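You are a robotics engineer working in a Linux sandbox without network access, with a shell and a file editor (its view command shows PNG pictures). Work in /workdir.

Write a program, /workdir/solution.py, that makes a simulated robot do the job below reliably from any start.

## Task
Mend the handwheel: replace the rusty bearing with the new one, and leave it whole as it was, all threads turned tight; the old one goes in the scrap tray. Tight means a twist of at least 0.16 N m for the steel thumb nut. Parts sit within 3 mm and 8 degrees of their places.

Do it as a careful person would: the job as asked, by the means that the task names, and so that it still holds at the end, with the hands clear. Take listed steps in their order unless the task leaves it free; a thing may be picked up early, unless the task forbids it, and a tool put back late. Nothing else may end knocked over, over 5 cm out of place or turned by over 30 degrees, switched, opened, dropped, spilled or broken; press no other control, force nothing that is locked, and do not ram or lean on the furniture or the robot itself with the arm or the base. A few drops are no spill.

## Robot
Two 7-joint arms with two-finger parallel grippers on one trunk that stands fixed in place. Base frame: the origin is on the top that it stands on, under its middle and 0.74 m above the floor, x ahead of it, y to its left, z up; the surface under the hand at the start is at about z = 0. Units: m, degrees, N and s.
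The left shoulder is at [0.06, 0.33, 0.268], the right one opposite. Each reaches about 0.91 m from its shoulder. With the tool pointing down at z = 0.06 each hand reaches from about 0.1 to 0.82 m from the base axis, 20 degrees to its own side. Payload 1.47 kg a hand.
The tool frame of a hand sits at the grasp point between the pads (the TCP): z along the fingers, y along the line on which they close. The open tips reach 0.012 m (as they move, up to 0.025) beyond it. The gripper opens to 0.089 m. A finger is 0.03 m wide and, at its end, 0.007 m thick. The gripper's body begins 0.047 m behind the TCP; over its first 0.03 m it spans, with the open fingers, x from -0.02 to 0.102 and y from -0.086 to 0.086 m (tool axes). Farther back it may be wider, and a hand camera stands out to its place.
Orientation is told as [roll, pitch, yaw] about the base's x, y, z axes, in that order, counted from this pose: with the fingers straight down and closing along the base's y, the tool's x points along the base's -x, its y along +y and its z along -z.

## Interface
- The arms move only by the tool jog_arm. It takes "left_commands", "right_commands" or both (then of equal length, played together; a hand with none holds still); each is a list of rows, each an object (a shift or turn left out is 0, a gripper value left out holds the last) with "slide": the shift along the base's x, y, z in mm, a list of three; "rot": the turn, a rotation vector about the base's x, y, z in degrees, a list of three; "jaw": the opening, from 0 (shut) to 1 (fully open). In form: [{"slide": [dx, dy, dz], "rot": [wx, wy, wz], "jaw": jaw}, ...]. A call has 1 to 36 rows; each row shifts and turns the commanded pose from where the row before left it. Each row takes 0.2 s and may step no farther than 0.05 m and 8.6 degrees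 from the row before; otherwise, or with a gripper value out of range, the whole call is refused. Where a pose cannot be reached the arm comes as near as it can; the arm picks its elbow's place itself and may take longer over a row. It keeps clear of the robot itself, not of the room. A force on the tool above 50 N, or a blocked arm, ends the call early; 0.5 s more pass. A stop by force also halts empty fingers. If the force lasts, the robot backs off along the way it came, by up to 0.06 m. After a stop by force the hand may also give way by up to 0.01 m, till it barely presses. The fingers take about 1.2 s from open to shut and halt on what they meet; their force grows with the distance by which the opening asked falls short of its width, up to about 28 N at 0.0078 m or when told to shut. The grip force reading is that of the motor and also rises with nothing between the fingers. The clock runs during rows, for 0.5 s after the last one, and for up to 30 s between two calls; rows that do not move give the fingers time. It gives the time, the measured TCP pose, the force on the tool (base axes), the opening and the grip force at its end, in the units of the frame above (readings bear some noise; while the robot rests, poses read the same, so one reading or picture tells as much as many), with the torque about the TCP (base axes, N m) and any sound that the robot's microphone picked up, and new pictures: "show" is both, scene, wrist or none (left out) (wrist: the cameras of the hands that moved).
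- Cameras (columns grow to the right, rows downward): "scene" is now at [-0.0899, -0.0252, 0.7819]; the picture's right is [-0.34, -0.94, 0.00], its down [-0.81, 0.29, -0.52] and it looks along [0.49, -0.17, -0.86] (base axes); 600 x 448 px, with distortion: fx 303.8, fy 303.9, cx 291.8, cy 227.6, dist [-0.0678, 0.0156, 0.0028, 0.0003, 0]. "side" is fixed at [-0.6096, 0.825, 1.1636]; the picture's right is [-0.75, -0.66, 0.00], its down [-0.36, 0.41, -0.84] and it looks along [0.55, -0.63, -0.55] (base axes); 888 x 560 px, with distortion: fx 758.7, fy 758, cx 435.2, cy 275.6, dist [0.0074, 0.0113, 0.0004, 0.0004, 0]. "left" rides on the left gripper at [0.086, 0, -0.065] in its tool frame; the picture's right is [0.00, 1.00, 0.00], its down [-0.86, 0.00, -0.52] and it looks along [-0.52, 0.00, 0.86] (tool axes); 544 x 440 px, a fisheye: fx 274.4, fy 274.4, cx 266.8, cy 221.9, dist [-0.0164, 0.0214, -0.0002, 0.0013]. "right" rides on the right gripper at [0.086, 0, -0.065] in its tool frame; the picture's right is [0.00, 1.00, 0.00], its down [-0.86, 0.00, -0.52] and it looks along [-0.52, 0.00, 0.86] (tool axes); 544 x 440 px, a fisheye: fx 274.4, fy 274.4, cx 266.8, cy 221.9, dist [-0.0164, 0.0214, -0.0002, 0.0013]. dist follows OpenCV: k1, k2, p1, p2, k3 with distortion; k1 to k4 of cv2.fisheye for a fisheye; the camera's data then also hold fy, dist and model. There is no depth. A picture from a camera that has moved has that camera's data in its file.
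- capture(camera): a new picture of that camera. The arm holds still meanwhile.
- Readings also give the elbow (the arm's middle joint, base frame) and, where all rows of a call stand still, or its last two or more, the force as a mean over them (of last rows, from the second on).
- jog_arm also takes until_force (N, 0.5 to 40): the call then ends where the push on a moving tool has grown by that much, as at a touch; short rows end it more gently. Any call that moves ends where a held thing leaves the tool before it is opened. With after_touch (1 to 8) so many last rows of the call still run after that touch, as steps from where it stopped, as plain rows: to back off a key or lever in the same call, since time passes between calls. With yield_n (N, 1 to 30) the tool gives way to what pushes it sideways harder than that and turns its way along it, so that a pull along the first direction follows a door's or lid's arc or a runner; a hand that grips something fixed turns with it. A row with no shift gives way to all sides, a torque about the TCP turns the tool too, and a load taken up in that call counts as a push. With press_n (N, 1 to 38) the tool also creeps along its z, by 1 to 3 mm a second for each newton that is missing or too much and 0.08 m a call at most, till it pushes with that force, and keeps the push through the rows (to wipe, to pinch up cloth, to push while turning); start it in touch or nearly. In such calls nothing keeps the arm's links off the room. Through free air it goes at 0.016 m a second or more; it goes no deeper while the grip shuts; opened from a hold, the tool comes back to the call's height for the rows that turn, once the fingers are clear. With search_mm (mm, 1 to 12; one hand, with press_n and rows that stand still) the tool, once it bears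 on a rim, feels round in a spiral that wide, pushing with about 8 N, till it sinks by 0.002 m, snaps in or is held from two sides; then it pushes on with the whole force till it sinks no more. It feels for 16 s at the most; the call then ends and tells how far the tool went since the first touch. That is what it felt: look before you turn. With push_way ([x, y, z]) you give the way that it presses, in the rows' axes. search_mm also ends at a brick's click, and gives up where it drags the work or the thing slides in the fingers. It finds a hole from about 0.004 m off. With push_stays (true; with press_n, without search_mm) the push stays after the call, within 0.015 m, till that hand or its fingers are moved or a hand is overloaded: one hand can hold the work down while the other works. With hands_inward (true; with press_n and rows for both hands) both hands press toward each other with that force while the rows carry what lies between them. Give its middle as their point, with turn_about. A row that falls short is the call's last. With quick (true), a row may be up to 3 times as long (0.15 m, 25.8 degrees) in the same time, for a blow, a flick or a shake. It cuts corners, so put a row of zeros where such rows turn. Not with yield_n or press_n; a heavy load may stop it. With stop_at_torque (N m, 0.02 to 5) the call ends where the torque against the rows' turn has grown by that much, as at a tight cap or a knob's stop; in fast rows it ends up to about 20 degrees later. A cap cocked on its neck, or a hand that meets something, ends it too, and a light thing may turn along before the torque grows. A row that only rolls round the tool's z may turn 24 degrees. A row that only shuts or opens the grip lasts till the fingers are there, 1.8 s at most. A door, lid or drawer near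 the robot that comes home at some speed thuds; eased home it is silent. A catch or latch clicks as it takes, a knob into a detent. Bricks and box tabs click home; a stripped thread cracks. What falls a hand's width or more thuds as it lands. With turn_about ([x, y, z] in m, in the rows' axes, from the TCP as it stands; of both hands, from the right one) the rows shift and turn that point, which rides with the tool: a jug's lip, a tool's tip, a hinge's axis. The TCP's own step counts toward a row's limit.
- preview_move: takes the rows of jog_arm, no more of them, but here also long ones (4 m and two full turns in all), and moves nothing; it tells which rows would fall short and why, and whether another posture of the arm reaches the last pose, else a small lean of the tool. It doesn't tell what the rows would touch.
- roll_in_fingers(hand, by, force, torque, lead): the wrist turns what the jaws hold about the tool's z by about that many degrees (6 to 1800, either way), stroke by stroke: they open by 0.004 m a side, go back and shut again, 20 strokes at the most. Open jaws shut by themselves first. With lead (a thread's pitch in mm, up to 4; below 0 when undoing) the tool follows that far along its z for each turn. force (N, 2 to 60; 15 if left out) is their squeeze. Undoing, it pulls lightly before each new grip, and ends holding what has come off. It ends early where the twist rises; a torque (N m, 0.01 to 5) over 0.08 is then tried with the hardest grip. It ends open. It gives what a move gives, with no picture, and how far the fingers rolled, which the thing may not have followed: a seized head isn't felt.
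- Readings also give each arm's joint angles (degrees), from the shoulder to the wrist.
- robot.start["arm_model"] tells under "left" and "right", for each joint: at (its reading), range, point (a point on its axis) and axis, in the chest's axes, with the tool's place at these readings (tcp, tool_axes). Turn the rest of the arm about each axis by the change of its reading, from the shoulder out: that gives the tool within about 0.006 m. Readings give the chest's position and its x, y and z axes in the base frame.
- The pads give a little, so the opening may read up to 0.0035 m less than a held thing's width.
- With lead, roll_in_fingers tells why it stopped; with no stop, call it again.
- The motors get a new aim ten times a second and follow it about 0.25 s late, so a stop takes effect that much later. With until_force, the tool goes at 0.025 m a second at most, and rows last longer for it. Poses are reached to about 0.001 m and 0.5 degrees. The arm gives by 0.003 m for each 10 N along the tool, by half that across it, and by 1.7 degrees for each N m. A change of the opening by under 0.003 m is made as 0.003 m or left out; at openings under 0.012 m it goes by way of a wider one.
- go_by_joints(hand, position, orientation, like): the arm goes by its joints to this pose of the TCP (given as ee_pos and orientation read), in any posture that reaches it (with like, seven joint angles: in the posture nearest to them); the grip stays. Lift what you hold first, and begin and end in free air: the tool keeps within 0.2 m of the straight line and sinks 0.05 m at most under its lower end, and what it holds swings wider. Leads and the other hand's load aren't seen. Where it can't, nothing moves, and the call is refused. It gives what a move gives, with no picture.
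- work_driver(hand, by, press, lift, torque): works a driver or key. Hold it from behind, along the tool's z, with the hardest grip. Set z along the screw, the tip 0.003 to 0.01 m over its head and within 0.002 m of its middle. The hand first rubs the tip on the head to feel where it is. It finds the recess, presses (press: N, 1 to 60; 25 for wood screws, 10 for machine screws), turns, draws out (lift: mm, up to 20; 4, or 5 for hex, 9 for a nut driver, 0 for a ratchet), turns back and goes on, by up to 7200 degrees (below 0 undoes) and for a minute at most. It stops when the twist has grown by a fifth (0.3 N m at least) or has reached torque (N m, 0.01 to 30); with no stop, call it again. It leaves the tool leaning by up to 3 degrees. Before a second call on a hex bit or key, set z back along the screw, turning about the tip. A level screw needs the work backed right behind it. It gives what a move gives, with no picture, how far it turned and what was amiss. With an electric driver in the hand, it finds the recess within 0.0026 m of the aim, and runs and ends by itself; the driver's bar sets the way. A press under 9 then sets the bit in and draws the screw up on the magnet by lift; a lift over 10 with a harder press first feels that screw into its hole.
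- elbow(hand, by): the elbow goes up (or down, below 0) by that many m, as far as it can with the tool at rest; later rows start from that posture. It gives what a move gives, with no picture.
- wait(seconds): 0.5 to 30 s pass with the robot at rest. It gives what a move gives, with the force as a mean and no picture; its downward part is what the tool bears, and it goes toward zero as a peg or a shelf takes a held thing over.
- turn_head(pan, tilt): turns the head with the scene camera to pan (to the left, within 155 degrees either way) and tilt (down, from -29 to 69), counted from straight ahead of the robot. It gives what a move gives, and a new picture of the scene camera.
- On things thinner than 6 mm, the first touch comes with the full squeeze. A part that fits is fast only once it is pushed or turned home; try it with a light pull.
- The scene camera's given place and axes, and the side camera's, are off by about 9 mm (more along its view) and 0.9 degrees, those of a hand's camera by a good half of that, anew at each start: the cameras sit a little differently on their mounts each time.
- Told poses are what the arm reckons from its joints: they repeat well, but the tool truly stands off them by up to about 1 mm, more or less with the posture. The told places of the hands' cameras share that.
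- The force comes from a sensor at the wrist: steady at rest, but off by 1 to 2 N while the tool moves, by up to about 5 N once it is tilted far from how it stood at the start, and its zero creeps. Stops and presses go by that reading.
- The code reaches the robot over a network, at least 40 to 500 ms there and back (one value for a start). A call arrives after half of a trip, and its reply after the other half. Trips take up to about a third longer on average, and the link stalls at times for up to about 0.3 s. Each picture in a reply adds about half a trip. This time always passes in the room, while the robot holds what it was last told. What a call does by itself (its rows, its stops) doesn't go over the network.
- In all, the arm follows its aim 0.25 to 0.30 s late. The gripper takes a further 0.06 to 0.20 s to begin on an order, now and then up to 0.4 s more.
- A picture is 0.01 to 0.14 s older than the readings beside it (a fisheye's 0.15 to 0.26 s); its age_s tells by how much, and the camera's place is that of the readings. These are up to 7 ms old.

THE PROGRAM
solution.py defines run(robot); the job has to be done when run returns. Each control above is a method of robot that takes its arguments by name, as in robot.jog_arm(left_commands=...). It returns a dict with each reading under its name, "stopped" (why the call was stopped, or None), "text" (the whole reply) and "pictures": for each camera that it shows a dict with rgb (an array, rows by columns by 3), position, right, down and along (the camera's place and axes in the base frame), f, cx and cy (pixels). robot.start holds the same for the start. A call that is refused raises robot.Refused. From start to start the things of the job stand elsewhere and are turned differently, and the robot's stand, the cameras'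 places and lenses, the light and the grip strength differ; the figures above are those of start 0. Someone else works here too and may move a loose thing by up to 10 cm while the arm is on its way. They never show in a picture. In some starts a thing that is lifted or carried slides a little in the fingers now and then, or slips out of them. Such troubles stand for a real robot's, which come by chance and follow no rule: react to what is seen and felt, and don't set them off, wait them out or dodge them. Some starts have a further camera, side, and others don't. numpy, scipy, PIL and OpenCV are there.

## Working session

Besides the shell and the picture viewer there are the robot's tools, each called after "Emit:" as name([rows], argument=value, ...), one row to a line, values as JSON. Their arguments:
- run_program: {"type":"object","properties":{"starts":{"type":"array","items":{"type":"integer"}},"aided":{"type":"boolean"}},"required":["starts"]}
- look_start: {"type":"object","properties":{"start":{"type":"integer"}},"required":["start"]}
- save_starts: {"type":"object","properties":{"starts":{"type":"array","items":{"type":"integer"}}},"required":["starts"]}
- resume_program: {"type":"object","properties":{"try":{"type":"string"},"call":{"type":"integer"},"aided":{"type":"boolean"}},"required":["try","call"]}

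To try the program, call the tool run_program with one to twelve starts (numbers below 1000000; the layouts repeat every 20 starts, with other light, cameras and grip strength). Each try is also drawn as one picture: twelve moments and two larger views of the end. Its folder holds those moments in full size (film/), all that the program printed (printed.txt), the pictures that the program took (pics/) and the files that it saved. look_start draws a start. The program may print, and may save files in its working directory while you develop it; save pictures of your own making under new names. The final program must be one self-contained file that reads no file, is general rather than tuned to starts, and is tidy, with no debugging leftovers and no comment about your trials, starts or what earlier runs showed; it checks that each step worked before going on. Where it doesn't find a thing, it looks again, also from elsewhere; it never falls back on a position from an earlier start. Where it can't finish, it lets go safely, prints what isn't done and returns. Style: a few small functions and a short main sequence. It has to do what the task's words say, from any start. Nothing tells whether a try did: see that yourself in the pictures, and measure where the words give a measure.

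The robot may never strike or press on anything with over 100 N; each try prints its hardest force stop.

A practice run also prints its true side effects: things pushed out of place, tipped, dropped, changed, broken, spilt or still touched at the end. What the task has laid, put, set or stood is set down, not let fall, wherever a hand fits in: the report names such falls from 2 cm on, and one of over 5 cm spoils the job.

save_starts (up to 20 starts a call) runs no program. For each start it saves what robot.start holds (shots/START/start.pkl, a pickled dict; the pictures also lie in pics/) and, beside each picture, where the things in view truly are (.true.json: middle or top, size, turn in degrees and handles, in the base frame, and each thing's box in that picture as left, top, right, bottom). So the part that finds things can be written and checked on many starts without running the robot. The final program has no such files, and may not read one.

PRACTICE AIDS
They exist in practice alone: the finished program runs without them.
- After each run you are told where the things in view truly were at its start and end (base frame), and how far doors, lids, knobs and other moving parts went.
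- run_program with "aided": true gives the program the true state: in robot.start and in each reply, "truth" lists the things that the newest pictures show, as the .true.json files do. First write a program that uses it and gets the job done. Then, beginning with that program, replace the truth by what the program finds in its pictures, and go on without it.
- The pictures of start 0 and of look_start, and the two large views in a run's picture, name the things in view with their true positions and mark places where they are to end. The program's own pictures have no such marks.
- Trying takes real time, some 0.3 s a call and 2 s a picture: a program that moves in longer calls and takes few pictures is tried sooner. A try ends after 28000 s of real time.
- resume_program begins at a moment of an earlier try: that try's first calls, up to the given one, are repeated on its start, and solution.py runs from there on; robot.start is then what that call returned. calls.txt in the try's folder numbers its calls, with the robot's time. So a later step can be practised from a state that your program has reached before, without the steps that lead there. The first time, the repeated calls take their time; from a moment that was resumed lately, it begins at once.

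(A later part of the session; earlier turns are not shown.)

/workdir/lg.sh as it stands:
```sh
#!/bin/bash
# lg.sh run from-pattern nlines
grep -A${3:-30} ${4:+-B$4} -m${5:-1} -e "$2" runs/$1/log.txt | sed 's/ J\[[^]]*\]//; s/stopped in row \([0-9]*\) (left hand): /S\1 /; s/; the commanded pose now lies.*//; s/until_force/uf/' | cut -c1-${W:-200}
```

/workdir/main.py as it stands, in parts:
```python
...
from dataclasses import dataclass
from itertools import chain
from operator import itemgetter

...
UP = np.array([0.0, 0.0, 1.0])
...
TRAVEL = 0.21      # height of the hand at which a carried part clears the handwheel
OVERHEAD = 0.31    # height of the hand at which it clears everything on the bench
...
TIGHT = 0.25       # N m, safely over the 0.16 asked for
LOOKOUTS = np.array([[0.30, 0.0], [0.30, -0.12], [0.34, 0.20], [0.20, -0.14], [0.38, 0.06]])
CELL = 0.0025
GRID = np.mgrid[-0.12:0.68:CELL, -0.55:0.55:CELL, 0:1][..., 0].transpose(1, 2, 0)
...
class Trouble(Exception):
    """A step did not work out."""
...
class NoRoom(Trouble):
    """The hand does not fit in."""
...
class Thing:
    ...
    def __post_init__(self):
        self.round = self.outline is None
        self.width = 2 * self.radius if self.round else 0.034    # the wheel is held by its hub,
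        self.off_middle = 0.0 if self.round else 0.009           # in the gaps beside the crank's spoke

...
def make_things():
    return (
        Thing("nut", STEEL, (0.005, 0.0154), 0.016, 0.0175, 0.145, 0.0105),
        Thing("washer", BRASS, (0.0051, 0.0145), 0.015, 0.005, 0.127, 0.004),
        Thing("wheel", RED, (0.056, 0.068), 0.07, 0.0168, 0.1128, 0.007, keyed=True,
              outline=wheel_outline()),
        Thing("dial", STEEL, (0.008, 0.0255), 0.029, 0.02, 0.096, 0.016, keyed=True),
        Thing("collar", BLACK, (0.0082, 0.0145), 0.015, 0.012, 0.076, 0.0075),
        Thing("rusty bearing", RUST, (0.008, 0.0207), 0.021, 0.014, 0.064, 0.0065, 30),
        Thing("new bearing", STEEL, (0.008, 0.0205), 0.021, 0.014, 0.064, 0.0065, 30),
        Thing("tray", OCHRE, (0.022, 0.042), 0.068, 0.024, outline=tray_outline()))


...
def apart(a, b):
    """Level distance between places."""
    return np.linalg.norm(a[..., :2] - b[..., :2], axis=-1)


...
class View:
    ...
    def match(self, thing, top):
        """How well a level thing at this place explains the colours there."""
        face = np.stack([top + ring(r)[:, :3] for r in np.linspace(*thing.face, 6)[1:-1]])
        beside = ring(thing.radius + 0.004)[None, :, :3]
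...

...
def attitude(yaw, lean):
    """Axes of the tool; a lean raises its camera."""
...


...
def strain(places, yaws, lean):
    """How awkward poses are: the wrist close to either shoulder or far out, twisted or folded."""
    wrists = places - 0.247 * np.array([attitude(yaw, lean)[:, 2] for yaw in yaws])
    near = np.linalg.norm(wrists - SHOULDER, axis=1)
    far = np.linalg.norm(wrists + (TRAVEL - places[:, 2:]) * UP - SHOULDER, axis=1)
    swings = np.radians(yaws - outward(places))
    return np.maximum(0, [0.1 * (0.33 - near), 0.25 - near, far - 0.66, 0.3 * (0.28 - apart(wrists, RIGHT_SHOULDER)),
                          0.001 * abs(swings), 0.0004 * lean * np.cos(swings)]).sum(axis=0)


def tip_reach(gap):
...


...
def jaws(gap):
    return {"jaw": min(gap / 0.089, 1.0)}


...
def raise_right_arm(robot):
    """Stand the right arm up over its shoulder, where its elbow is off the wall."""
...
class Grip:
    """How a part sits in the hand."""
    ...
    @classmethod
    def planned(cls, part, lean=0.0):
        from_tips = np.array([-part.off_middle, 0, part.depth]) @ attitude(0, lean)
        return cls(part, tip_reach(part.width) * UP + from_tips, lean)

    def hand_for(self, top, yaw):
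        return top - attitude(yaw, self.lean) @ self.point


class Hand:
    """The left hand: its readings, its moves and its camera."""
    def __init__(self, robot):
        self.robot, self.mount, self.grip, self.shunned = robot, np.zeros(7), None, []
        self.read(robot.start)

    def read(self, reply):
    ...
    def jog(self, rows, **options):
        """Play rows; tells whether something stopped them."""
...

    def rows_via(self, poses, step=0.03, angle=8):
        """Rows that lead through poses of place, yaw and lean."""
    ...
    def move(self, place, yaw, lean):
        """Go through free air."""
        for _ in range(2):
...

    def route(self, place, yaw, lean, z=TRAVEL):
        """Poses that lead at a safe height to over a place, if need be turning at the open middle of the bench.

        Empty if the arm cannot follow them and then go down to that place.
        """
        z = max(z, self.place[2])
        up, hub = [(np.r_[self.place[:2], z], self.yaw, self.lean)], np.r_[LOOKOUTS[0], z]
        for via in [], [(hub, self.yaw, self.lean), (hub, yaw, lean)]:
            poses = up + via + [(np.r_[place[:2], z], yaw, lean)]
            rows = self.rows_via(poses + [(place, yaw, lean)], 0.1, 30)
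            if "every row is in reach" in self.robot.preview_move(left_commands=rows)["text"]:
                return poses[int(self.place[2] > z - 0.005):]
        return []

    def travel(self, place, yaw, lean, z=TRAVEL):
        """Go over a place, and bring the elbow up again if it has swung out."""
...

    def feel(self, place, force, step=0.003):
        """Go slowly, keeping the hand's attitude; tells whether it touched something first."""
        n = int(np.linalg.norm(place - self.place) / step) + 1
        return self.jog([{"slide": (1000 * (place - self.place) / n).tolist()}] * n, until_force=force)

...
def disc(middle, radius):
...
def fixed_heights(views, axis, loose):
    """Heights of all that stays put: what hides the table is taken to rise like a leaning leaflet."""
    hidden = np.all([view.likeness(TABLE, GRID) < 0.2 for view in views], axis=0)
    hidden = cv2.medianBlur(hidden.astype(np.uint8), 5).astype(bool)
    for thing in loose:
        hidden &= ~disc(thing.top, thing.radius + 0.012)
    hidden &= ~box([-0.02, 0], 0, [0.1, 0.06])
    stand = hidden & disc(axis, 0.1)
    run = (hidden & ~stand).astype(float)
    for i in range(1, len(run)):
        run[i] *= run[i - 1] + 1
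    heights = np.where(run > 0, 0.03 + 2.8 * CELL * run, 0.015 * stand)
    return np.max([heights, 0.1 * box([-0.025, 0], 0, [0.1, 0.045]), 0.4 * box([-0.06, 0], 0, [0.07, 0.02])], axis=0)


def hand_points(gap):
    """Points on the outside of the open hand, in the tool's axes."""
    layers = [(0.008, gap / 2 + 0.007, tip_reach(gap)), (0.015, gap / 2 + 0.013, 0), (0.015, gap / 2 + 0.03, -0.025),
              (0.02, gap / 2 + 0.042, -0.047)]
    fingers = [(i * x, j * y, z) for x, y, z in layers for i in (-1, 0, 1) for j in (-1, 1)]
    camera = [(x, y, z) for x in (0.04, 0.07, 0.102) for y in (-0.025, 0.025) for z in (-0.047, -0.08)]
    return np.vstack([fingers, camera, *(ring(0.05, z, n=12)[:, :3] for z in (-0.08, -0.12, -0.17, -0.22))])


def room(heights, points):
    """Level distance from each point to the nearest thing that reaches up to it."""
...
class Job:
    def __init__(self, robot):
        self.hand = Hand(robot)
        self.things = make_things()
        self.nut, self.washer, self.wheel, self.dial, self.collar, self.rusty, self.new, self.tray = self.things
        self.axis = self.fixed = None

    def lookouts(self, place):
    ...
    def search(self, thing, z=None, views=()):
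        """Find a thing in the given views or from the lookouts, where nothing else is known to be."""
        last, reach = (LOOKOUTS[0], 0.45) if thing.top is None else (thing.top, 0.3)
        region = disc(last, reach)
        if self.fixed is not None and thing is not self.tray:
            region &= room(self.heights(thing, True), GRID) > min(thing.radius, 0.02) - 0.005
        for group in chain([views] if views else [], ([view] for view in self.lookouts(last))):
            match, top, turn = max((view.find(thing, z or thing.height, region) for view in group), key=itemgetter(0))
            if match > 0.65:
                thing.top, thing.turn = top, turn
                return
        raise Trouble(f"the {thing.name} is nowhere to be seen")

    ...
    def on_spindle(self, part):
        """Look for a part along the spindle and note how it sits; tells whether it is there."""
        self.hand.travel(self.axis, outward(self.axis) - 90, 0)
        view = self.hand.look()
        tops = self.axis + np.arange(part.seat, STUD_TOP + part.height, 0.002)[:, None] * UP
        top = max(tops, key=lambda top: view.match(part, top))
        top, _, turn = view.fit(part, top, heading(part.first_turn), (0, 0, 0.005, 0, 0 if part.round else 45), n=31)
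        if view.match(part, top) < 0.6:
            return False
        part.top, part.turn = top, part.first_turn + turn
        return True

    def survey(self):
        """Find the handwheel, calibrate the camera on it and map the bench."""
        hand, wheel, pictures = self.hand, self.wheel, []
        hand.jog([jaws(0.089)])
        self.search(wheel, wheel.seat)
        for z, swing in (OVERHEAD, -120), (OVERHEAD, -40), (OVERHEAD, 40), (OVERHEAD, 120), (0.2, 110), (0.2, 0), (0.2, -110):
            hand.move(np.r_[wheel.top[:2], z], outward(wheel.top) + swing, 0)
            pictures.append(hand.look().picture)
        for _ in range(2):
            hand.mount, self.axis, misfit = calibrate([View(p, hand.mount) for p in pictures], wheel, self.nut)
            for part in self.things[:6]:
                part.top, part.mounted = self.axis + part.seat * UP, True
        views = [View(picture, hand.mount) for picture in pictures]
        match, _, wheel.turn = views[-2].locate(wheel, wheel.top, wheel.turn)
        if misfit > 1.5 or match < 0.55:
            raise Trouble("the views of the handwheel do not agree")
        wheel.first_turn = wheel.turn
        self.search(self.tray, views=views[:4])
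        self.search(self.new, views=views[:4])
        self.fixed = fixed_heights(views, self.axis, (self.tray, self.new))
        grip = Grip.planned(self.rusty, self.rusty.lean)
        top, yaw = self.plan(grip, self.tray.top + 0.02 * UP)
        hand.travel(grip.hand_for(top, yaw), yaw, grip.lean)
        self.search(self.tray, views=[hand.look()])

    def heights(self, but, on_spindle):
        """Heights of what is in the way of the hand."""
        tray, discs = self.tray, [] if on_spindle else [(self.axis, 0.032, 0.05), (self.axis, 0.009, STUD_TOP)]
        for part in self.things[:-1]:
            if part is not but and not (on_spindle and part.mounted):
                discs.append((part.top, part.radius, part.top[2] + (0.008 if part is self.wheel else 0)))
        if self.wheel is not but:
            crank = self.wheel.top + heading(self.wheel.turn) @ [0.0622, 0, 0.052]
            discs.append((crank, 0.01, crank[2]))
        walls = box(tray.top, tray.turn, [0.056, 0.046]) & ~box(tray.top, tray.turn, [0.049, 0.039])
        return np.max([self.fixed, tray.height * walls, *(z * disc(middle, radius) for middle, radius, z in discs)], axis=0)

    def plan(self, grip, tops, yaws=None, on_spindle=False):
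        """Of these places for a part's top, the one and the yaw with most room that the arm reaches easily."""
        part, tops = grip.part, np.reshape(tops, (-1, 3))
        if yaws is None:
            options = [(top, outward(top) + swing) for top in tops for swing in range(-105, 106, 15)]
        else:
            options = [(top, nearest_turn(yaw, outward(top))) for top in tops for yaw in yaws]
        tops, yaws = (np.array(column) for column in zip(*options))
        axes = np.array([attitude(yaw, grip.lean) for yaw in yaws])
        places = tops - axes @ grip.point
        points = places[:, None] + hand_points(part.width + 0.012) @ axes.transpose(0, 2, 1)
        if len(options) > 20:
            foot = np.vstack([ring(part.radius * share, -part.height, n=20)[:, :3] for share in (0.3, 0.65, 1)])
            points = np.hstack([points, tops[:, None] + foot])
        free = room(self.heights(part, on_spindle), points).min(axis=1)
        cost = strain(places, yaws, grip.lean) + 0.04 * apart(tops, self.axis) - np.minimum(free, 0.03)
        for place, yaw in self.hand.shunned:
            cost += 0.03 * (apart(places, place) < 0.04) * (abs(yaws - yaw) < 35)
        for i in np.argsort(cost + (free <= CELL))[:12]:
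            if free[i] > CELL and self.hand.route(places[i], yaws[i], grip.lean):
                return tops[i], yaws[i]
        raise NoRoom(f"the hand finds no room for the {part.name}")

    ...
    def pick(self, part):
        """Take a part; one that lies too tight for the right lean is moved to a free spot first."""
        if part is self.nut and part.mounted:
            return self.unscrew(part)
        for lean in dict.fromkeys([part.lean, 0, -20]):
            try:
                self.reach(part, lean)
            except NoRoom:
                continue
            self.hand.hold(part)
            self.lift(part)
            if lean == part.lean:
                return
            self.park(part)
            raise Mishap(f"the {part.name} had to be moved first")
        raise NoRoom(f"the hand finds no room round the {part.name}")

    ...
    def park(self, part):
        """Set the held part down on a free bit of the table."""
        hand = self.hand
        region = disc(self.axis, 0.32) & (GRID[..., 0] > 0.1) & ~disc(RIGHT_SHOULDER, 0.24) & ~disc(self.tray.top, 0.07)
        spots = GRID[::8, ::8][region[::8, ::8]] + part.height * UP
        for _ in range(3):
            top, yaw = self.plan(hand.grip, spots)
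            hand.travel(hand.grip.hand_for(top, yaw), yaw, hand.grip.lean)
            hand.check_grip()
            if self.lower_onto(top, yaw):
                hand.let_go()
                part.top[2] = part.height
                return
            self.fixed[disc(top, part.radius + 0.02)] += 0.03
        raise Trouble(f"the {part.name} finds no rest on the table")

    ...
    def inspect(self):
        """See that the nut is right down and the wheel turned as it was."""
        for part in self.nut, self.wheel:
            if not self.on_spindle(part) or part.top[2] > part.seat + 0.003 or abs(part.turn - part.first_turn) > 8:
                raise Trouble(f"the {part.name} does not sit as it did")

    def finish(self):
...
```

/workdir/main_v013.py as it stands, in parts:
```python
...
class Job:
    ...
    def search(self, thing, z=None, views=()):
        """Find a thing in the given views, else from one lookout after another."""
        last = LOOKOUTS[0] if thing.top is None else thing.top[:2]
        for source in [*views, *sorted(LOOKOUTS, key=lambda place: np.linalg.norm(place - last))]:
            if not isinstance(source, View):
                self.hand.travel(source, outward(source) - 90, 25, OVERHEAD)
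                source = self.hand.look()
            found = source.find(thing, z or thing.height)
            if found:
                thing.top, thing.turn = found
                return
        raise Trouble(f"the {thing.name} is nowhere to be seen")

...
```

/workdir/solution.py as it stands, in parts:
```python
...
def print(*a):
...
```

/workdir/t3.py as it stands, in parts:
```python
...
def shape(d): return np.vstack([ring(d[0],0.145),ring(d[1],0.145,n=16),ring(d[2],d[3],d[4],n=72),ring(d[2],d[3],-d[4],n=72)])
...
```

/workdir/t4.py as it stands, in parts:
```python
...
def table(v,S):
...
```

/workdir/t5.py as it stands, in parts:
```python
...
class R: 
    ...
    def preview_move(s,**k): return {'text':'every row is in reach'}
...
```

Emit:
run_program(starts=[1,17,23], aided=true)

```text
start 1: the program ran to its end; ended at 592 s after 364 calls; force stops 0; side effects: none; picture: runs/015_start1/film.png
truly, at the start (base frame, m): new bearing middle [0.222, -0.287, 0.007], turned -160.0 degrees; graduated dial middle [0.232, -0.08, 0.086], turned -90.0 degrees; red handwheel middle [0.232, -0.08, 0.13], turned -90.0 degrees; brass washer middle [0.232, -0.08, 0.125], turned -90.0 degrees; steel thumb nut middle [0.232, -0.08, 0.136], turned -90.0 degrees; rusty bearing middle [0.232, -0.08, 0.057], turned -90.0 degrees; scrap tray top [0.402, -0.27, 0.004], turned 90.0 degrees; scrap tray middle [0.402, -0.27, 0.012], turned -90.0 degrees; handwheel leaflet middle [0.583, -0.143, 0.133], turned -93.0 degrees
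truly, at the end (base frame, m): new bearing middle [0.232, -0.08, 0.057], turned 178.0 degrees; graduated dial middle [0.232, -0.08, 0.086], turned -89.0 degrees; red handwheel middle [0.232, -0.08, 0.13], turned -90.0 degrees; brass washer middle [0.232, -0.081, 0.125], turned -91.0 degrees; steel thumb nut middle [0.232, -0.08, 0.136], turned -58.0 degrees; rusty bearing middle [0.404, -0.271, 0.011], turned 67.0 degrees; scrap tray top [0.402, -0.27, 0.004], turned 90.0 degrees; scrap tray middle [0.402, -0.27, 0.012], turned -90.0 degrees; handwheel leaflet middle [0.583, -0.143, 0.133], turned -93.0 degrees

start 17: the program ran to its end; ended at 596 s after 362 calls; force stops 0; side effects: none; picture: runs/015_start17/film.png
truly, at the start (base frame, m): new bearing middle [0.338, -0.041, 0.007], turned 91.0 degrees; graduated dial middle [0.282, 0.07, 0.086], turned -90.0 degrees; red handwheel middle [0.282, 0.07, 0.13], turned -90.0 degrees; brass washer middle [0.282, 0.07, 0.125], turned -90.0 degrees; steel thumb nut middle [0.282, 0.07, 0.136], turned -90.0 degrees; rusty bearing middle [0.282, 0.07, 0.057], turned -90.0 degrees; scrap tray top [0.452, -0.12, 0.004], turned 90.0 degrees; handwheel leaflet middle [0.586, 0.186, 0.133], turned -104.0 degrees; scrap tray middle [0.452, -0.12, 0.012], turned -90.0 degrees
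truly, at the end (base frame, m): new bearing middle [0.282, 0.07, 0.057], turned -100.0 degrees; graduated dial middle [0.282, 0.07, 0.086], turned -92.0 degrees; red handwheel middle [0.282, 0.07, 0.13], turned -90.0 degrees; brass washer middle [0.527, 0.448, 0.003], turned -149.0 degrees; steel thumb nut middle [0.219, -0.07, 0.009], turned 178.0 degrees; rusty bearing middle [0.453, -0.119, 0.011], turned 60.0 degrees; scrap tray top [0.452, -0.12, 0.004], turned 90.0 degrees; scrap tray middle [0.452, -0.12, 0.012], turned -90.0 degrees
Trying again: the washer slipped out of the fingers.
Trying again: the washer slipped out of the fingers.
Stopped: the washer is nowhere to be seen. Not done: put on the washer, start the nut, tighten the nut, inspect the handwheel.

start 23: the program ran to its end; ended at 635 s after 378 calls; force stops 0; side effects: none; picture: runs/015_start23/film.png
truly, at the start (base frame, m): new bearing middle [0.267, 0.02, 0.007], turned -111.0 degrees; graduated dial middle [0.232, 0.12, 0.086], turned -90.0 degrees; red handwheel middle [0.232, 0.12, 0.13], turned -90.0 degrees; brass washer middle [0.232, 0.12, 0.125], turned -90.0 degrees; steel thumb nut middle [0.232, 0.12, 0.136], turned -90.0 degrees; rusty bearing middle [0.232, 0.12, 0.057], turned -90.0 degrees; scrap tray top [0.171, -0.125, 0.004], turned -2.0 degrees; handwheel leaflet middle [0.473, 0.061, 0.133], turned -95.0 degrees; scrap tray middle [0.171, -0.125, 0.012], turned 178.0 degrees
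truly, at the end (base frame, m): new bearing middle [0.232, 0.12, 0.057], turned 59.0 degrees; black collar middle [0.232, 0.12, 0.07], turned -92.0 degrees; graduated dial middle [0.232, 0.12, 0.086], turned -90.0 degrees; red handwheel middle [0.379, 0.391, 0.034], turned -154.0 degrees; brass washer middle [0.346, -0.079, 0.003], turned 95.0 degrees; steel thumb nut middle [0.201, -0.031, 0.009], turned 172.0 degrees; rusty bearing middle [0.171, -0.125, 0.011], turned -20.0 degrees; scrap tray top [0.171, -0.125, 0.004], turned -2.0 degrees; short spacer middle [0.282, 0.495, 0.012], turned -90.0 degrees; cream gear middle [0.387, 0.6, 0.009], turned -90.0 degrees; brass gear middle [0.192, 0.51, 0.012], turned -90.0 degrees; steel gear middle [0.277, 0.585, 0.012], turned -90.0 degrees; handwheel leaflet middle [0.473, 0.061, 0.133], turned -95.0 degrees
Trying again: the washer slipped out of the fingers.
Trying again: the washer slipped out of the fingers.
Trying again: the fingers missed the washer.
Trying again: the hand did not get to [0.391 0.389 0.034].
Trying again: the washer slipped out of the fingers.
Stopped: the hand finds no room round the washer. Not done: put on the washer, start the nut, tighten the nut, inspect the handwheel.
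```

```bash
cd /workdir && python slips.py 015 | cut -c1-200; W=180 ./lg.sh 015_start1 '== reach wheel' 12; grep -h "GRIP wheel" runs/015*/log.txt | sed 's/  */ /g' | cut -c1-200; grep -n -e LOCATE -e '^==' -e ONSP -e Trying -e Stopped -e PLAN runs/015_start23/log.txt | awk '/reach washer/{c++} c>=2' | sed 's/  */ /g; s/ z \[.*//' | cut -c1-150 | head -70
```

```text
     start1  GRIP wheel #269 point [ 9. -0. 18.3] fit [ 9.  0. 21.4] 3.3 SLID lean 0.1 -> -3.2 m0.80 tilt 1 OFF [3.2 0. 3.5] BIG
     start1  GRIP wheel #271 point [ 9.  0. 21.4] fit [ 9.  0. 21.6] 0.3 lean -3.2 -> -3.2 m0.61 tilt 2 OFF [ 3.6 -0.  0.4] BIG
015_start17 park washer #102 [0.3792, 0.1895, 0.2099] [0.0, 0.1, -143.4] row 8 of jog8 -> TRUE [0.383, 0.196, 0.003] yaw -39.0 tilt 0 z [0.0, 0.005]
     start17  GRIP wheel #142 point [11.8 0. 18.5] fit [11.8 -0. 25. ] -3.7 SLID lean -0.3 -> 3.4 m0.42 tilt 3 OFF [ 1.1 -0.2 6. ] BIG
     start17  GRIP wheel #297 point [ 9. -0. 17.5] fit [ 9.  0. 23.5] 3.9 SLID lean 0.1 -> -3.8 m0.82 tilt 1 OFF [3.3 0.2 5.7] BIG
     start17  GRIP wheel #299 point [ 9.  0. 23.5] fit [ 8.9 0. 22.8] 0.5 lean -3.8 -> -3.8 m0.62 tilt 2 OFF [ 4.6 -0.4 -0.6] BIG
015_start17 mount washer #322 [0.2823, 0.0702, 0.1756] [-0.2, -0.1, 160.8] row 3 of jog3 -> TRUE [0.527, 0.448, 0.003] yaw -149.0 tilt 180 z [0.0, 0.005]
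015_start23 lift washer #99 [0.2318, 0.1189, 0.1764] [0.1, 0.1, 158.9] row 6 of jog6 -> 
015_start23 lift washer #113 [0.2327, 0.1194, 0.1545] [0.0, 0.1, 159.1] row 2 of jog6 -> 
     start23  GRIP wheel #163 point [11.9 0. 18.2] fit [11.9 -0. 23.2] 0.7 SLID lean -0.2 -> -0.2 m0.74 tilt 1 OFF [-0.5 -0.3 4.2] BIG
     start23  GRIP wheel #325 point [ 8.6 -0. 18.2] fit [ 8.5 -0. 17.5] 3.3 lean -0.2 -> -3.5 m0.83 tilt 0 OFF [ 3.5 0.9 -0. ] BIG
     start23  GRIP wheel #327 point [ 8.5 -0. 17.5] fit [ 8.6 -0. 18.3] -0.6 lean -3.5 -> -3.5 m0.52 tilt 3 OFF [4.3 0. 0.5] BIG
015_start23 mount washer #348 [0.2441, 0.0739, 0.2104] [0.1, 0.1, 136.6] row 9 of jog12 -> TRUE [0.346, -0.079, 0.003] yaw 95.0 tilt 0 z [0.0, 0.005]
== reach wheel 
  #108 193s jog1  jaw0.050 p[0.3618, 0.0292, 0.2097] o[0.3, 0.0, 134.7] F[0.0, 0.4, -0.1] M[-0.04, 0.0, -0.01] g0.0495 
 PLAN wheel [ 0.2325 -0.0799  0.1128] yaw 0 swing -113 0.2s
  #111 198s jog18  p[0.2411, -0.0793, 0.21] o[-0.1, -0.1, 0.2] F[0.3, 0.2, 0.3] M[-0.03, 0.05, 0.0] g0.0495 
  #112 199s jog2  p[0.2412, -0.0806, 0.1906] o[0.0, 0.0, 0.1] F[0.2, 0.0, 0.1] M[0.01, 0.01, 0.0] g0.0495 
  #113 202s jog11 uf=5 p[0.2411, -0.0794, 0.1369] o[-0.1, -0.1, 0.1] F[0.1, -0.1, 0.2] M[0.02, 0.01, 0.0] g0.0495 
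  #114 203s jog3 uf=4 p[0.2414, -0.0798, 0.1302] o[-0.1, -0.1, 0.1] F[0.4, 0.3, 0.5] M[-0.02, 0.04, 0.0] g0.0495 
  #115 205s jog1  jaw0.000 p[0.2439, -0.0796, 0.1312] o[-0.1, -0.1, 0.1] F[4.1, -0.6, 0.2] M[-0.04, -0.14, 0.02] g0.0340 
== lift wheel
  #116 207s jog11 uf=12 p[0.242, -0.08, 0.184] o[0.1, 0.1, 0.0] F[0.2, 0.0, -2.7] M[0.0, -0.01, -0.02] g0.0340 
  #117 208s jog2  p[0.2421, -0.08, 0.2107] o[0.1, 0.1, 0.0] F[0.2, -0.1, -2.8] M[0.02, 0.0, 0.0] g0.0340 
== park wheel
 PLAN wheel [0.26   0.09   0.0168] yaw 130 swing 0 1.2s
 GRIP wheel #121 point [11.4 -0. 18.4] fit [11.4 -0. 20. ] -0.8 lean -0.1 -> -0.1 m0.46 top [0.2588 0.0897 0.1908] TRUE [0.259, 0.089, 0.21] yaw 40.0 tilt 0 z [0.175, 0.244] OFF [ 0.7 0.3 -0.4]
 GRIP wheel #269 point [ 9. -0. 18.3] fit [ 9. 0. 21.4] 3.3 SLID lean 0.1 -> -3.2 m0.80 top [ 0.2322 -0.0799 0.1882] TRUE [0.229, -0.08, 0.205] yaw -90.0 tilt 1 z [0.169, 0.24] OFF [3.2 0. 3.5] BIG
 GRIP wheel #271 point [ 9. 0. 21.4] fit [ 9. 0. 21.6] 0.3 lean -3.2 -> -3.2 m0.61 top [ 0.2325 -0.08 0.1672] TRUE [0.229, -0.08, 0.184] yaw -90.0 tilt 2 z [0.147, 0.221] OFF [ 3.6 -0. 0.4] BIG
 GRIP wheel #142 point [11.8 0. 18.5] fit [11.8 -0. 25. ] -3.7 SLID lean -0.3 -> 3.4 m0.42 top [0.3799 0.2102 0.1853] TRUE [0.381, 0.21, 0.203] yaw 69.0 tilt 3 z [0.165, 0.241] OFF [ 1.1 -0.2 6. ] BIG
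 GRIP wheel #297 point [ 9. -0. 17.5] fit [ 9. 0. 23.5] 3.9 SLID lean 0.1 -> -3.8 m0.82 top [0.2823 0.0688 0.1865] TRUE [0.279, 0.069, 0.204] yaw -90.0 tilt 1 z [0.168, 0.24] OFF [3.3 0.2 5.7] BIG
 GRIP wheel #299 point [ 9. 0. 23.5] fit [ 8.9 0. 22.8] 0.5 lean -3.8 -> -3.8 m0.62 top [0.2816 0.0714 0.1671] TRUE [0.277, 0.071, 0.184] yaw -90.0 tilt 2 z [0.147, 0.221] OFF [ 4.6 -0.4 -0.6] BIG
 GRIP wheel #163 point [11.9 0. 18.2] fit [11.9 -0. 23.2] 0.7 SLID lean -0.2 -> -0.2 m0.74 top [0.3997 0.3908 0.1869] TRUE [0.399, 0.391, 0.205] yaw 100.0 tilt 1 z [0.169, 0.24] OFF [-0.5 -0.3 4.2] BI
 GRIP wheel #325 point [ 8.6 -0. 18.2] fit [ 8.5 -0. 17.5] 3.3 lean -0.2 -> -3.5 m0.83 top [0.2315 0.119 0.1924] TRUE [0.228, 0.12, 0.209] yaw -89.0 tilt 0 z [0.174, 0.243] OFF [ 3.5 0.9 -0. ] BIG
 GRIP wheel #327 point [ 8.5 -0. 17.5] fit [ 8.6 -0. 18.3] -0.6 lean -3.5 -> -3.5 m0.52 top [0.2322 0.1201 0.1659] TRUE [0.228, 0.12, 0.183] yaw -89.0 tilt 3 z [0.145, 0.221] OFF [4.3 0. 0.5] BIG
 GRIP wheel #370 point [11.6 0. 18.9] fit [11.6 0. 19.8] -0.8 lean 0.0 -> 0.0 m0.48 top [0.3809 0.3891 0.1903] TRUE [0.38, 0.39, 0.208] yaw -155.0 tilt 0 z [0.174, 0.243] OFF [ 1.1 -0.5 0.4]
116:== reach washer 
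118: PLAN washer [0.2319 0.1196 0.1288] yaw 159 swing 30 0.3s
124:== lift washer
126:Trying again: the washer slipped out of the fingers.
127:== recover washer
131: ONSPINDLE washer True [0.2319 0.1196 0.1297] 0.0 TRUE [0.232, 0.121, 0.125] yaw -91.0 tilt 0
132:== reach washer 
134: PLAN washer [0.2319 0.1196 0.1297] yaw 159 swing 30 0.2s
140:Trying again: the fingers missed the washer.
141:== recover washer
145: ONSPINDLE washer True [0.2319 0.1196 0.1285] 0.0 TRUE [0.232, 0.12, 0.125] yaw -93.0 tilt 0
146:== reach washer 
148: PLAN washer [0.2319 0.1196 0.1285] yaw 159 swing 30 0.2s
154:== lift washer
157:== park washer
158: PLAN washer [ 0.28 -0.05 0.005] yaw 75 swing -45 1.4s
165:== reach wheel 
167: PLAN wheel [0.2319 0.1196 0.1128] yaw 1 swing -129 0.2s
173:== lift wheel
176:== park wheel
177: PLAN wheel [0.4 0.39 0.0168] yaw 190 swing 0 1.4s
184:== reach dial 
186: PLAN dial [0.2319 0.1196 0.096 ] yaw 129 swing 0 0.2s
192:== lift dial
195:== park dial
196: PLAN dial [0.14 0.01 0.02] yaw 164 swing 60 1.5s
204:== reach collar 
206: PLAN collar [0.2319 0.1196 0.076 ] yaw 129 swing 0 0.2s
212:== lift collar
215:== park collar
216: PLAN collar [ 0.3 -0.13 0.012] yaw 28 swing -90 1.4s
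223:== reach rusty bearing 
225: PLAN rusty bearing [0.2319 0.1196 0.064 ] yaw 24 swing -105 0.2s
231:== lift rusty bearing
234:== scrap rusty bearing
235: PLAN rusty bearing [ 0.1707 -0.1245 0.018 ] yaw 89 swing -15 0.3s
242:== search tray
243: LOCATE tray #223 [ 0.17 -0.125 0.024] -> [ 0.1695 -0.1252 0.024 ] -181.2 m0.99 TRUE [0.171, -0.125, 0.012] yaw 178.0 tilt 0
244:== search rusty bearing 
245: LOCATE rusty bearing #223 [ 0.17 -0.125 0.018] -> [ 0.17 -0.1251 0.018 ] 64.6 m0.98 TRUE [0.171, -0.125, 0.011] yaw -20.0 tilt 0
246:== reach new bearing 
248: PLAN new bearing [0.2672 0.02 0.014 ] yaw 214 swing 90 0.3s
251: LOCATE new bearing #229 [0.2672 0.02 0.014 ] -> [0.2664 0.0185 0.014 ] 0.0 m1.00 TRUE [0.267, 0.02, 0.007] yaw -111.0 tilt 0
253: LOCATE new bearing #231 [0.2664 0.0185 0.014 ] -> [0.2654 0.0191 0.014 ] 0.0 m1.00 TRUE [0.267, 0.02, 0.007] yaw -111.0 tilt 0
258:== lift new bearing
260:== mount new bearing
261: PLAN new bearing [0.2319 0.1196 0.064 ] yaw 24 swing -105 0.3s
273:== reach collar 
275: PLAN collar [ 0.3001 -0.13 0.012 ] yaw 28 swing -90 0.4s
277: LOCATE collar #254 [ 0.3001 -0.13 0.012 ] -> [ 0.3003 -0.1309 0.012 ] -101.7 m1.00 TRUE [0.3, -0.13, 0.006] yaw 167.0 tilt 0
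279: LOCATE collar #256 [ 0.3003 -0.1309 0.012 ] -> [ 0.3006 -0.1305 0.012 ] -101.7 m1.00 TRUE [0.3, -0.13, 0.006] yaw 167.0 tilt 0
284:== lift collar
286:== mount collar
287: PLAN collar [0.2319 0.1196 0.076 ] yaw 129 swing 0 0.3s
296:== reach dial 
298: PLAN dial [0.1395 0.0097 0.02 ] yaw 164 swing 60 0.3s
300: LOCATE dial #276 [0.1395 0.0097 0.02 ] -> [0.1389 0.0094 0.02 ] 34.7 m1.00 TRUE [0.14, 0.01, 0.01] yaw -56.0 tilt 0
302: LOCATE dial #278 [0.1389 0.0094 0.02 ] -> [0.1392 0.0098 0.02 ] 34.7 m1.00 TRUE [0.14, 0.01, 0.01] yaw -56.0 tilt 0
307:== lift dial
309:== mount dial
310: PLAN dial [0.2319 0.1196 0.096 ] yaw 129 swing 0 0.3s
319:== reach wheel 
321: PLAN wheel [0.3989 0.3896 0.0168] yaw 190 swing 0 0.2s
323: LOCATE wheel #298 [0.3989 0.3896 0.0168] -> [0.3995 0.3895 0.0168] 190.3 m1.00 TRUE [0.399, 0.39, 0.034] yaw 100.0 tilt 0
325: LOCATE wheel #300 [0.3995 0.3895 0.0168] -> [0.3997 0.3902 0.0168] 190.7 m0.75 TRUE [0.399, 0.39, 0.034] yaw 100.0 tilt 0
329:Trying again: the hand did not get to [0.391 0.389 0.034].
330:== recover wheel
332:== search wheel
336: LOCATE wheel #309 [0.3967 0.3893 0.0168] -> [0.3966 0.3894 0.0168] -168.3 m0.91 TRUE [0.399, 0.39, 0.034] yaw 101.0 tilt 0
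337:== reach wheel 
```

```bash
cd /workdir && grep -B6 -A3 "did not get to" runs/015_start23/log.txt | sed 's/  */ /g' | cut -c1-250; cp solution.py sol_keep.py; cat main.py > solution.py; cat >> solution.py <<'EOF'

def run(robot):
    hand = Hand(robot)
    raise_right_arm(robot)
    hand.jog([jaws(0.046)])
    hand.travel(np.array([0.40, 0.12]), 150, 0)
    for lean in (0, 10, 20, 30, 45, -10, -20):
        hand.move(np.array([0.40, 0.12, 0.045]), 150, lean)
        hand.feel(np.array([0.40, 0.12, 0.0]), 2, 0.001)
        r = robot.wait(seconds=0.5); hand.read(r)
        z = hand.place[2] + r['left_force'][2] * 0.0003
        print(lean, hand.lean, hand.gap, hand.place, r['left_force'], 'z', round(z, 4), 'half width', lean and (z - 0.0232 * np.cos(np.radians(lean))) / abs(np.sin(np.radians(lean))))
        hand.move(np.array([0.40, 0.12, 0.045]), 150, lean)
    hand.move(np.array([0.40, 0.12, 0.2]), 150, 0)
EOF
```

```text
 LOCATE wheel #298 [0.3989 0.3896 0.0168] -> [0.3995 0.3895 0.0168] 190.3 m1.00 TRUE [0.399, 0.39, 0.034] yaw 100.0 tilt 0 z [0.0, 0.068]
 #299 512s jog6 p[0.3898, 0.3879, 0.0745] o[-0.2, -0.1, -170.2] F[-0.2, 0.1, 0.9] M[-0.01, -0.05, -0.02] g0.0495 J[18, -10, -30, 156, -9, 34, 7] 
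 LOCATE wheel #300 [0.3995 0.3895 0.0168] -> [0.3997 0.3902 0.0168] 190.7 m0.75 TRUE [0.399, 0.39, 0.034] yaw 100.0 tilt 0 z [0.0, 0.068]
 #301 516s jog2 p[0.3912, 0.3879, 0.0532] o[0.0, 0.0, -169.5] F[0.0, 0.0, 0.5] M[0.02, -0.01, -0.02] g0.0495 J[20, -5, -30, 156, -6, 29, 5] 
 #302 517s jog3 until_force=5 p[0.3911, 0.3892, 0.0403] o[0.0, -0.1, -169.5] F[-0.1, 0.1, 0.4] M[0.0, -0.03, -0.01] g0.0495 J[20, -2, -31, 156, -2, 26, 2] 
 #303 518s jog3 until_force=4 p[0.3915, 0.3891, 0.0401] o[0.0, 0.0, -169.5] F[-0.2, -0.2, 0.6] M[0.04, -0.03, -0.01] g0.0495 J[20, -2, -31, 156, -2, 26, 2] stopped in row 2 (left hand): TOUCH; the commanded pose now lies on the row's line, as far alo
Trying again: the hand did not get to [0.391 0.389 0.034].
== recover wheel
 #304 519s jog1 jaw0.050 p[0.3916, 0.3891, 0.0402] o[0.0, 0.0, -169.5] F[-0.2, -0.2, 0.7] M[0.04, -0.04, -0.01] g0.0495 J[20, -2, -31, 156, -2, 26, 2] 
== search wheel
```

Emit:
run_program(starts=[1], aided=true)

```text
start 1: the program ran to its end; ended at 69 s after 33 calls; force stops 0; side effects: none; picture: runs/016_start1/film.png
truly, at the start (base frame, m): new bearing middle [0.222, -0.287, 0.007], turned -160.0 degrees; graduated dial middle [0.232, -0.08, 0.086], turned -90.0 degrees; red handwheel middle [0.232, -0.08, 0.13], turned -90.0 degrees; brass washer middle [0.232, -0.08, 0.125], turned -90.0 degrees; steel thumb nut middle [0.232, -0.08, 0.136], turned -90.0 degrees; rusty bearing middle [0.232, -0.08, 0.057], turned -90.0 degrees; scrap tray top [0.402, -0.27, 0.004], turned 90.0 degrees; scrap tray middle [0.402, -0.27, 0.012], turned -90.0 degrees; handwheel leaflet middle [0.583, -0.143, 0.133], turned -93.0 degrees
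truly, at the end (base frame, m): new bearing middle [0.222, -0.287, 0.007], turned -160.0 degrees; graduated dial middle [0.232, -0.08, 0.086], turned -90.0 degrees; red handwheel middle [0.232, -0.08, 0.13], turned -90.0 degrees; brass washer middle [0.232, -0.08, 0.125], turned -90.0 degrees; steel thumb nut middle [0.232, -0.08, 0.136], turned -90.0 degrees; rusty bearing middle [0.232, -0.08, 0.057], turned -90.0 degrees; scrap tray top [0.402, -0.27, 0.004], turned 90.0 degrees; short spacer middle [0.282, 0.295, 0.012], turned -90.0 degrees; handwheel leaflet middle [0.583, -0.143, 0.133], turned -93.0 degrees; brass gear middle [0.192, 0.31, 0.012], turned -90.0 degrees; cream gear middle [0.387, 0.4, 0.009], turned -90.0 degrees; steel gear middle [0.277, 0.385, 0.012], turned -90.0 degrees; black gear middle [0.187, 0.395, 0.021], turned -90.0 degrees; scrap tray middle [0.402, -0.27, 0.012], turned -90.0 degrees; black knurled nut middle [0.407, 0.52, 0.009], turned 90.0 degrees
0 -0.1 0.0455 [0.3996 0.1196 0.0237] [0.3, -0.1, 0.8] z 0.0239 half width 0
10 10.3 0.0455 [0.4002 0.12   0.0257] [0.6, -0.3, 0.9] z 0.026 half width 0.017981531232109316
20 20.1 0.0455 [0.4005 0.1194 0.027 ] [0.7, -0.2, -0.1] z 0.027 half width 0.015113528541051236
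30 29.9 0.0455 [0.3995 0.1197 0.0279] [0.2, 0.6, 0.5] z 0.028 half width 0.015916421264402052
45 45.2 0.0455 [0.4003 0.1194 0.0271] [-0.2, -0.1, 0.8] z 0.0273 half width 0.015464598795280417
-10 -10.1 0.0455 [0.3997 0.1194 0.0258] [0.1, 0.2, 0.3] z 0.0259 half width 0.017520829593457826
-20 -19.8 0.0455 [0.4002 0.1198 0.027 ] [0.0, 0.0, -0.1] z 0.027 half width 0.015113528541051236
```

```bash
cd /workdir && python - <<'EOF'
s=open('main.py').read()
def rep(a,b,n=1):
    global s
    assert s.count(a)==n,(s.count(a),a)
    s=s.replace(a,b)
def between(a,b,new):
    global s
    i=s.index(a); j=s.index(b,i); s=s[:i]+new+s[j:]
rep("0.0 if self.round else 0.009 ","0.0 if self.round else 0.012 ")
rep("0.07, 0.0168, 0.1128, 0.007, keyed","0.07, 0.0168, 0.1128, 0.011, keyed")
rep("0.0175, 0.145, 0.0105)","0.0175, 0.145, 0.0135)")
rep("0.005, 0.127, 0.004)","0.005, 0.127, 0.006)")
rep("0.012, 0.076, 0.0075)","0.012, 0.076, 0.0105)")
rep("0.064, 0.0065, 30)","0.064, 0.008, 30)",2)
rep("[0.20, -0.14], [0.38, 0.06]])","[0.20, -0.14], [0.38, 0.06], [0.42, 0.40], [0.38, -0.24]])")
between("    def planned(cls, part","    def hand_for",'''    def planned(cls, part, lean=0.0):
        """Leaning fingers take a part nearer to their low corner, which has to stay off the table."""
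        aside = lean and np.clip(0.015 - (part.height - part.depth) / abs(np.sin(np.radians(lean))), 0, 0.012)
        tips = np.array([-np.sign(lean) * aside, 0, tip_reach(part.width)])
        return cls(part, tips + [-part.off_middle, 0, part.depth] @ attitude(0, lean), lean)

''')
rep("[(0.008, gap / 2 + 0.007, tip_reach(gap))","[(0.015, gap / 2 + 0.007, tip_reach(gap))")
rep("np.where(run > 0, 0.03 + 2.8 * CELL * run, 0.015 * stand)","np.where(run > 0, np.minimum(0.03 + 2.8 * CELL * run, 0.265), 0.015 * stand)")
between("    def route(self, place","    def feel(self",'''    def has_room(self, poses):
        """Whether the hand keeps clear of the fixed things on the way through these poses."""
        ends = np.array([np.r_[pose] for pose in poses])
        steps = np.linspace(ends[:-1], ends[1:], 20).reshape(-1, 5)
        points = np.array([step[:3] + hand_points(0.07) @ attitude(*step[3:]).T for step in steps])
        return room(self.fixed, points).min() > 0.01

    def route(self, place, yaw, lean):
        """Poses that lead up, across and down to a place, if need be turning at the open middle of the bench.

        Empty if the arm cannot follow any such way.
        """
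        for z, direct in product((TRAVEL, OVERHEAD), (True, False)):
            z = max(z, self.place[2], place[2])
            via = [] if direct else [(np.r_[LOOKOUTS[0], z], self.yaw, self.lean), (np.r_[LOOKOUTS[0], z], yaw, lean)]
            poses = [(np.r_[self.place[:2], z], self.yaw, self.lean), *via, (np.r_[place[:2], z], yaw, lean)]
            if z >= OVERHEAD or self.has_room(poses):
                poses = poses[int(self.place[2] > z - 0.005):] + [(place, yaw, lean)] * int(place[2] < z - 0.005)
                if "every row is in reach" in self.robot.preview_move(left_commands=self.rows_via(poses, 0.1, 30))["text"]:
                    return poses
        return []

    def travel(self, place, yaw, lean, z=TRAVEL):
        """Go over a place, and bring the elbow up again if it has swung out."""
        poses = self.route(np.r_[place[:2], z], yaw, lean)
        if not poses:
            raise NoRoom(f"the arm finds no way to {place.round(3)}")
        for pose in poses:
            self.move(*pose)
        if abs(self.joints[2]) > 36:
            self.read(self.robot.elbow(hand="left", by=0.2))

''')
rep("from itertools import chain\n","from itertools import chain, product\n")
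rep('''        self.robot, self.mount, self.grip, self.shunned = robot, np.zeros(7), None, []
''','''        self.robot, self.mount, self.grip, self.shunned = robot, np.zeros(7), None, []
        self.fixed = np.zeros(GRID.shape[:2])    # heights of all that stays put on the bench
''')
rep("        self.axis = self.fixed = None\n","        self.axis = None\n")
rep('''        last, reach = (LOOKOUTS[0], 0.45) if thing.top is None else (thing.top, 0.3)
        region = disc(last, reach)
        if self.fixed is not None and thing is not self.tray:
            region &= room(self.heights(thing, True), GRID) > min(thing.radius, 0.02) - 0.005
''','''        last = LOOKOUTS[0] if thing.top is None else thing.top
        if thing.top is None or thing is self.tray:
            region = disc(last, 0.45)
        else:
            region = room(self.heights(thing, True), GRID) > min(thing.radius, 0.02) - 0.005
''')
rep("        self.fixed = fixed_heights(","        hand.fixed = fixed_heights(")
rep("np.max([self.fixed, tray.height","np.max([self.hand.fixed, tray.height")
rep("            self.fixed[disc(top","            hand.fixed[disc(top")
rep("for swing in range(-105, 106, 15)]","for swing in range(-135, 136, 15)]")
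rep("0.001 * abs(swings), 0.0004","0.001 * abs(swings), 0.02 * (abs(swings) - 1.9), 0.0004")
rep("        if len(options) > 20:\n","        if len(options) > 30:\n")
rep("for lean in dict.fromkeys([part.lean, 0, -20]):","for lean in dict.fromkeys([part.lean, 0, -20, 30, 45] if part.round else [0]):")
rep('''        if view.match(part, top) < 0.6:
            return False
        part.top, part.turn = top, part.first_turn + turn
''','''        if view.match(part, top) < 0.6:
            return False
        part.top = self.axis + (part.seat if top[2] < part.seat + 0.004 else top[2]) * UP
        part.turn = part.first_turn + turn if not part.round else part.turn
''')
rep("part.top[2] > part.seat + 0.003 or abs(part.turn - part.first_turn) > 8:","part.top[2] > part.seat:")
rep('''                raise Trouble(f"the {part.name} does not sit as it did")
''','''                raise Trouble(f"the {part.name} is not on its seat")
        if abs(self.wheel.turn - self.wheel.first_turn) > 8:
            raise Trouble("the wheel is not turned as it was")
''')
rep("cost = strain(places, yaws, grip.lean) + 0.04 * apart(tops, self.axis) - np.minimum(free, 0.03)",
    "cost = strain(places, yaws, grip.lean) + 0.04 * apart(tops, self.axis) - np.interp(free, [0, 0.03, 0.06], [0, 0.03, 0.036])")
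open('main.py','w').write(s)
EOF
cat main.py dev.py > solution.py; python -c "
from main import *
T={t.name:t for t in make_things()}
for n,l in ('new bearing',30),('washer',-20),('washer',0),('wheel',0): print(Grip.planned(T[n],l).point)"; grep -h ONSP runs/01[45]*/log.txt | sed 's/  */ /g' | cut -c1-120 | head -30
```

```text
[0.001     0.        0.0167718]
[0.00994788 0.         0.01906184]
[0.     0.     0.0187]
[0.012      0.         0.01336667]
 ONSPINDLE nut True [ 0.2822 -0.0294 0.1452] 0.0 TRUE [0.282, -0.03, 0.136] yaw -48.0 tilt 0 z [0.128, 0.145]
 ONSPINDLE wheel True [ 0.2822 -0.0294 0.1134] -1.6 TRUE [0.282, -0.03, 0.13] yaw -91.0 tilt 0 z [0.096, 0.164]
 ONSPINDLE nut True [0.1319 0.0199 0.1454] 0.0 TRUE [0.132, 0.02, 0.136] yaw -45.0 tilt 0 z [0.128, 0.145]
 ONSPINDLE wheel True [0.1319 0.0199 0.1129] -0.2 TRUE [0.132, 0.02, 0.13] yaw -90.0 tilt 0 z [0.096, 0.164]
 ONSPINDLE wheel True [0.282 0.0705 0.1133] -1.8 TRUE [0.282, 0.07, 0.13] yaw -90.0 tilt 0 z [0.096, 0.164]
 ONSPINDLE nut True [0.282 0.0705 0.1444] 0.0 TRUE [0.282, 0.07, 0.136] yaw -42.0 tilt 0 z [0.128, 0.145]
 ONSPINDLE wheel True [0.282 0.0705 0.1122] 0.5 TRUE [0.282, 0.07, 0.13] yaw -90.0 tilt 0 z [0.096, 0.164]
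 ONSPINDLE nut True [0.2817 0.0702 0.1448] 0.0 TRUE [0.282, 0.07, 0.136] yaw -49.0 tilt 0 z [0.128, 0.145]
 ONSPINDLE wheel True [0.2817 0.0702 0.1132] 2.2 TRUE [0.282, 0.07, 0.13] yaw -89.0 tilt 0 z [0.096, 0.164]
 ONSPINDLE nut True [ 0.2817 -0.1303 0.1449] 0.0 TRUE [0.282, -0.13, 0.136] yaw -53.0 tilt 0 z [0.128, 0.145]
 ONSPINDLE wheel True [ 0.2817 -0.1303 0.1119] -0.2 TRUE [0.282, -0.13, 0.13] yaw -90.0 tilt 0 z [0.096, 0.164]
 ONSPINDLE nut True [0.2815 0.0703 0.1451] 0.0 TRUE [0.282, 0.07, 0.136] yaw -46.0 tilt 0 z [0.128, 0.145]
 ONSPINDLE wheel True [0.2815 0.0703 0.1129] -1.6 TRUE [0.282, 0.07, 0.13] yaw -90.0 tilt 0 z [0.096, 0.164]
 ONSPINDLE nut True [0.2319 0.1198 0.1443] 0.0 TRUE [0.232, 0.12, 0.136] yaw -40.0 tilt 0 z [0.128, 0.145]
 ONSPINDLE wheel True [0.2319 0.1198 0.1123] 1.0 TRUE [0.232, 0.12, 0.13] yaw -90.0 tilt 0 z [0.096, 0.164]
 ONSPINDLE nut True [0.2321 0.12 0.1455] 0.0 TRUE [0.232, 0.12, 0.136] yaw -42.0 tilt 0 z [0.128, 0.145]
 ONSPINDLE wheel True [0.2321 0.12 0.113 ] -0.3 TRUE [0.232, 0.12, 0.13] yaw -91.0 tilt 0 z [0.096, 0.164]
 ONSPINDLE nut True [0.2317 0.1207 0.1449] 0.0 TRUE [0.232, 0.12, 0.136] yaw -48.0 tilt 0 z [0.128, 0.145]
 ONSPINDLE wheel True [0.2317 0.1207 0.1133] 0.9 TRUE [0.232, 0.12, 0.13] yaw -89.0 tilt 0 z [0.096, 0.164]
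 ONSPINDLE nut True [ 0.2325 -0.0799 0.1451] 0.0 TRUE [0.232, -0.08, 0.136] yaw -58.0 tilt 0 z [0.128, 0.145]
 ONSPINDLE wheel True [ 0.2325 -0.0799 0.1129] 0.0 TRUE [0.232, -0.08, 0.13] yaw -90.0 tilt 0 z [0.096, 0.164]
 ONSPINDLE washer False [0.2827 0.0701 0.155 ] -101.1 TRUE [0.527, 0.448, 0.003] yaw -149.0 tilt 180 z [0.0, 0.005]
 ONSPINDLE washer True [0.2319 0.1196 0.1288] 0.0 TRUE [0.232, 0.12, 0.125] yaw -90.0 tilt 0 z [0.122, 0.127]
 ONSPINDLE washer True [0.2319 0.1196 0.1297] 0.0 TRUE [0.232, 0.121, 0.125] yaw -91.0 tilt 0 z [0.122, 0.127]
 ONSPINDLE washer True [0.2319 0.1196 0.1285] 0.0 TRUE [0.232, 0.12, 0.125] yaw -93.0 tilt 0 z [0.122, 0.127]
```

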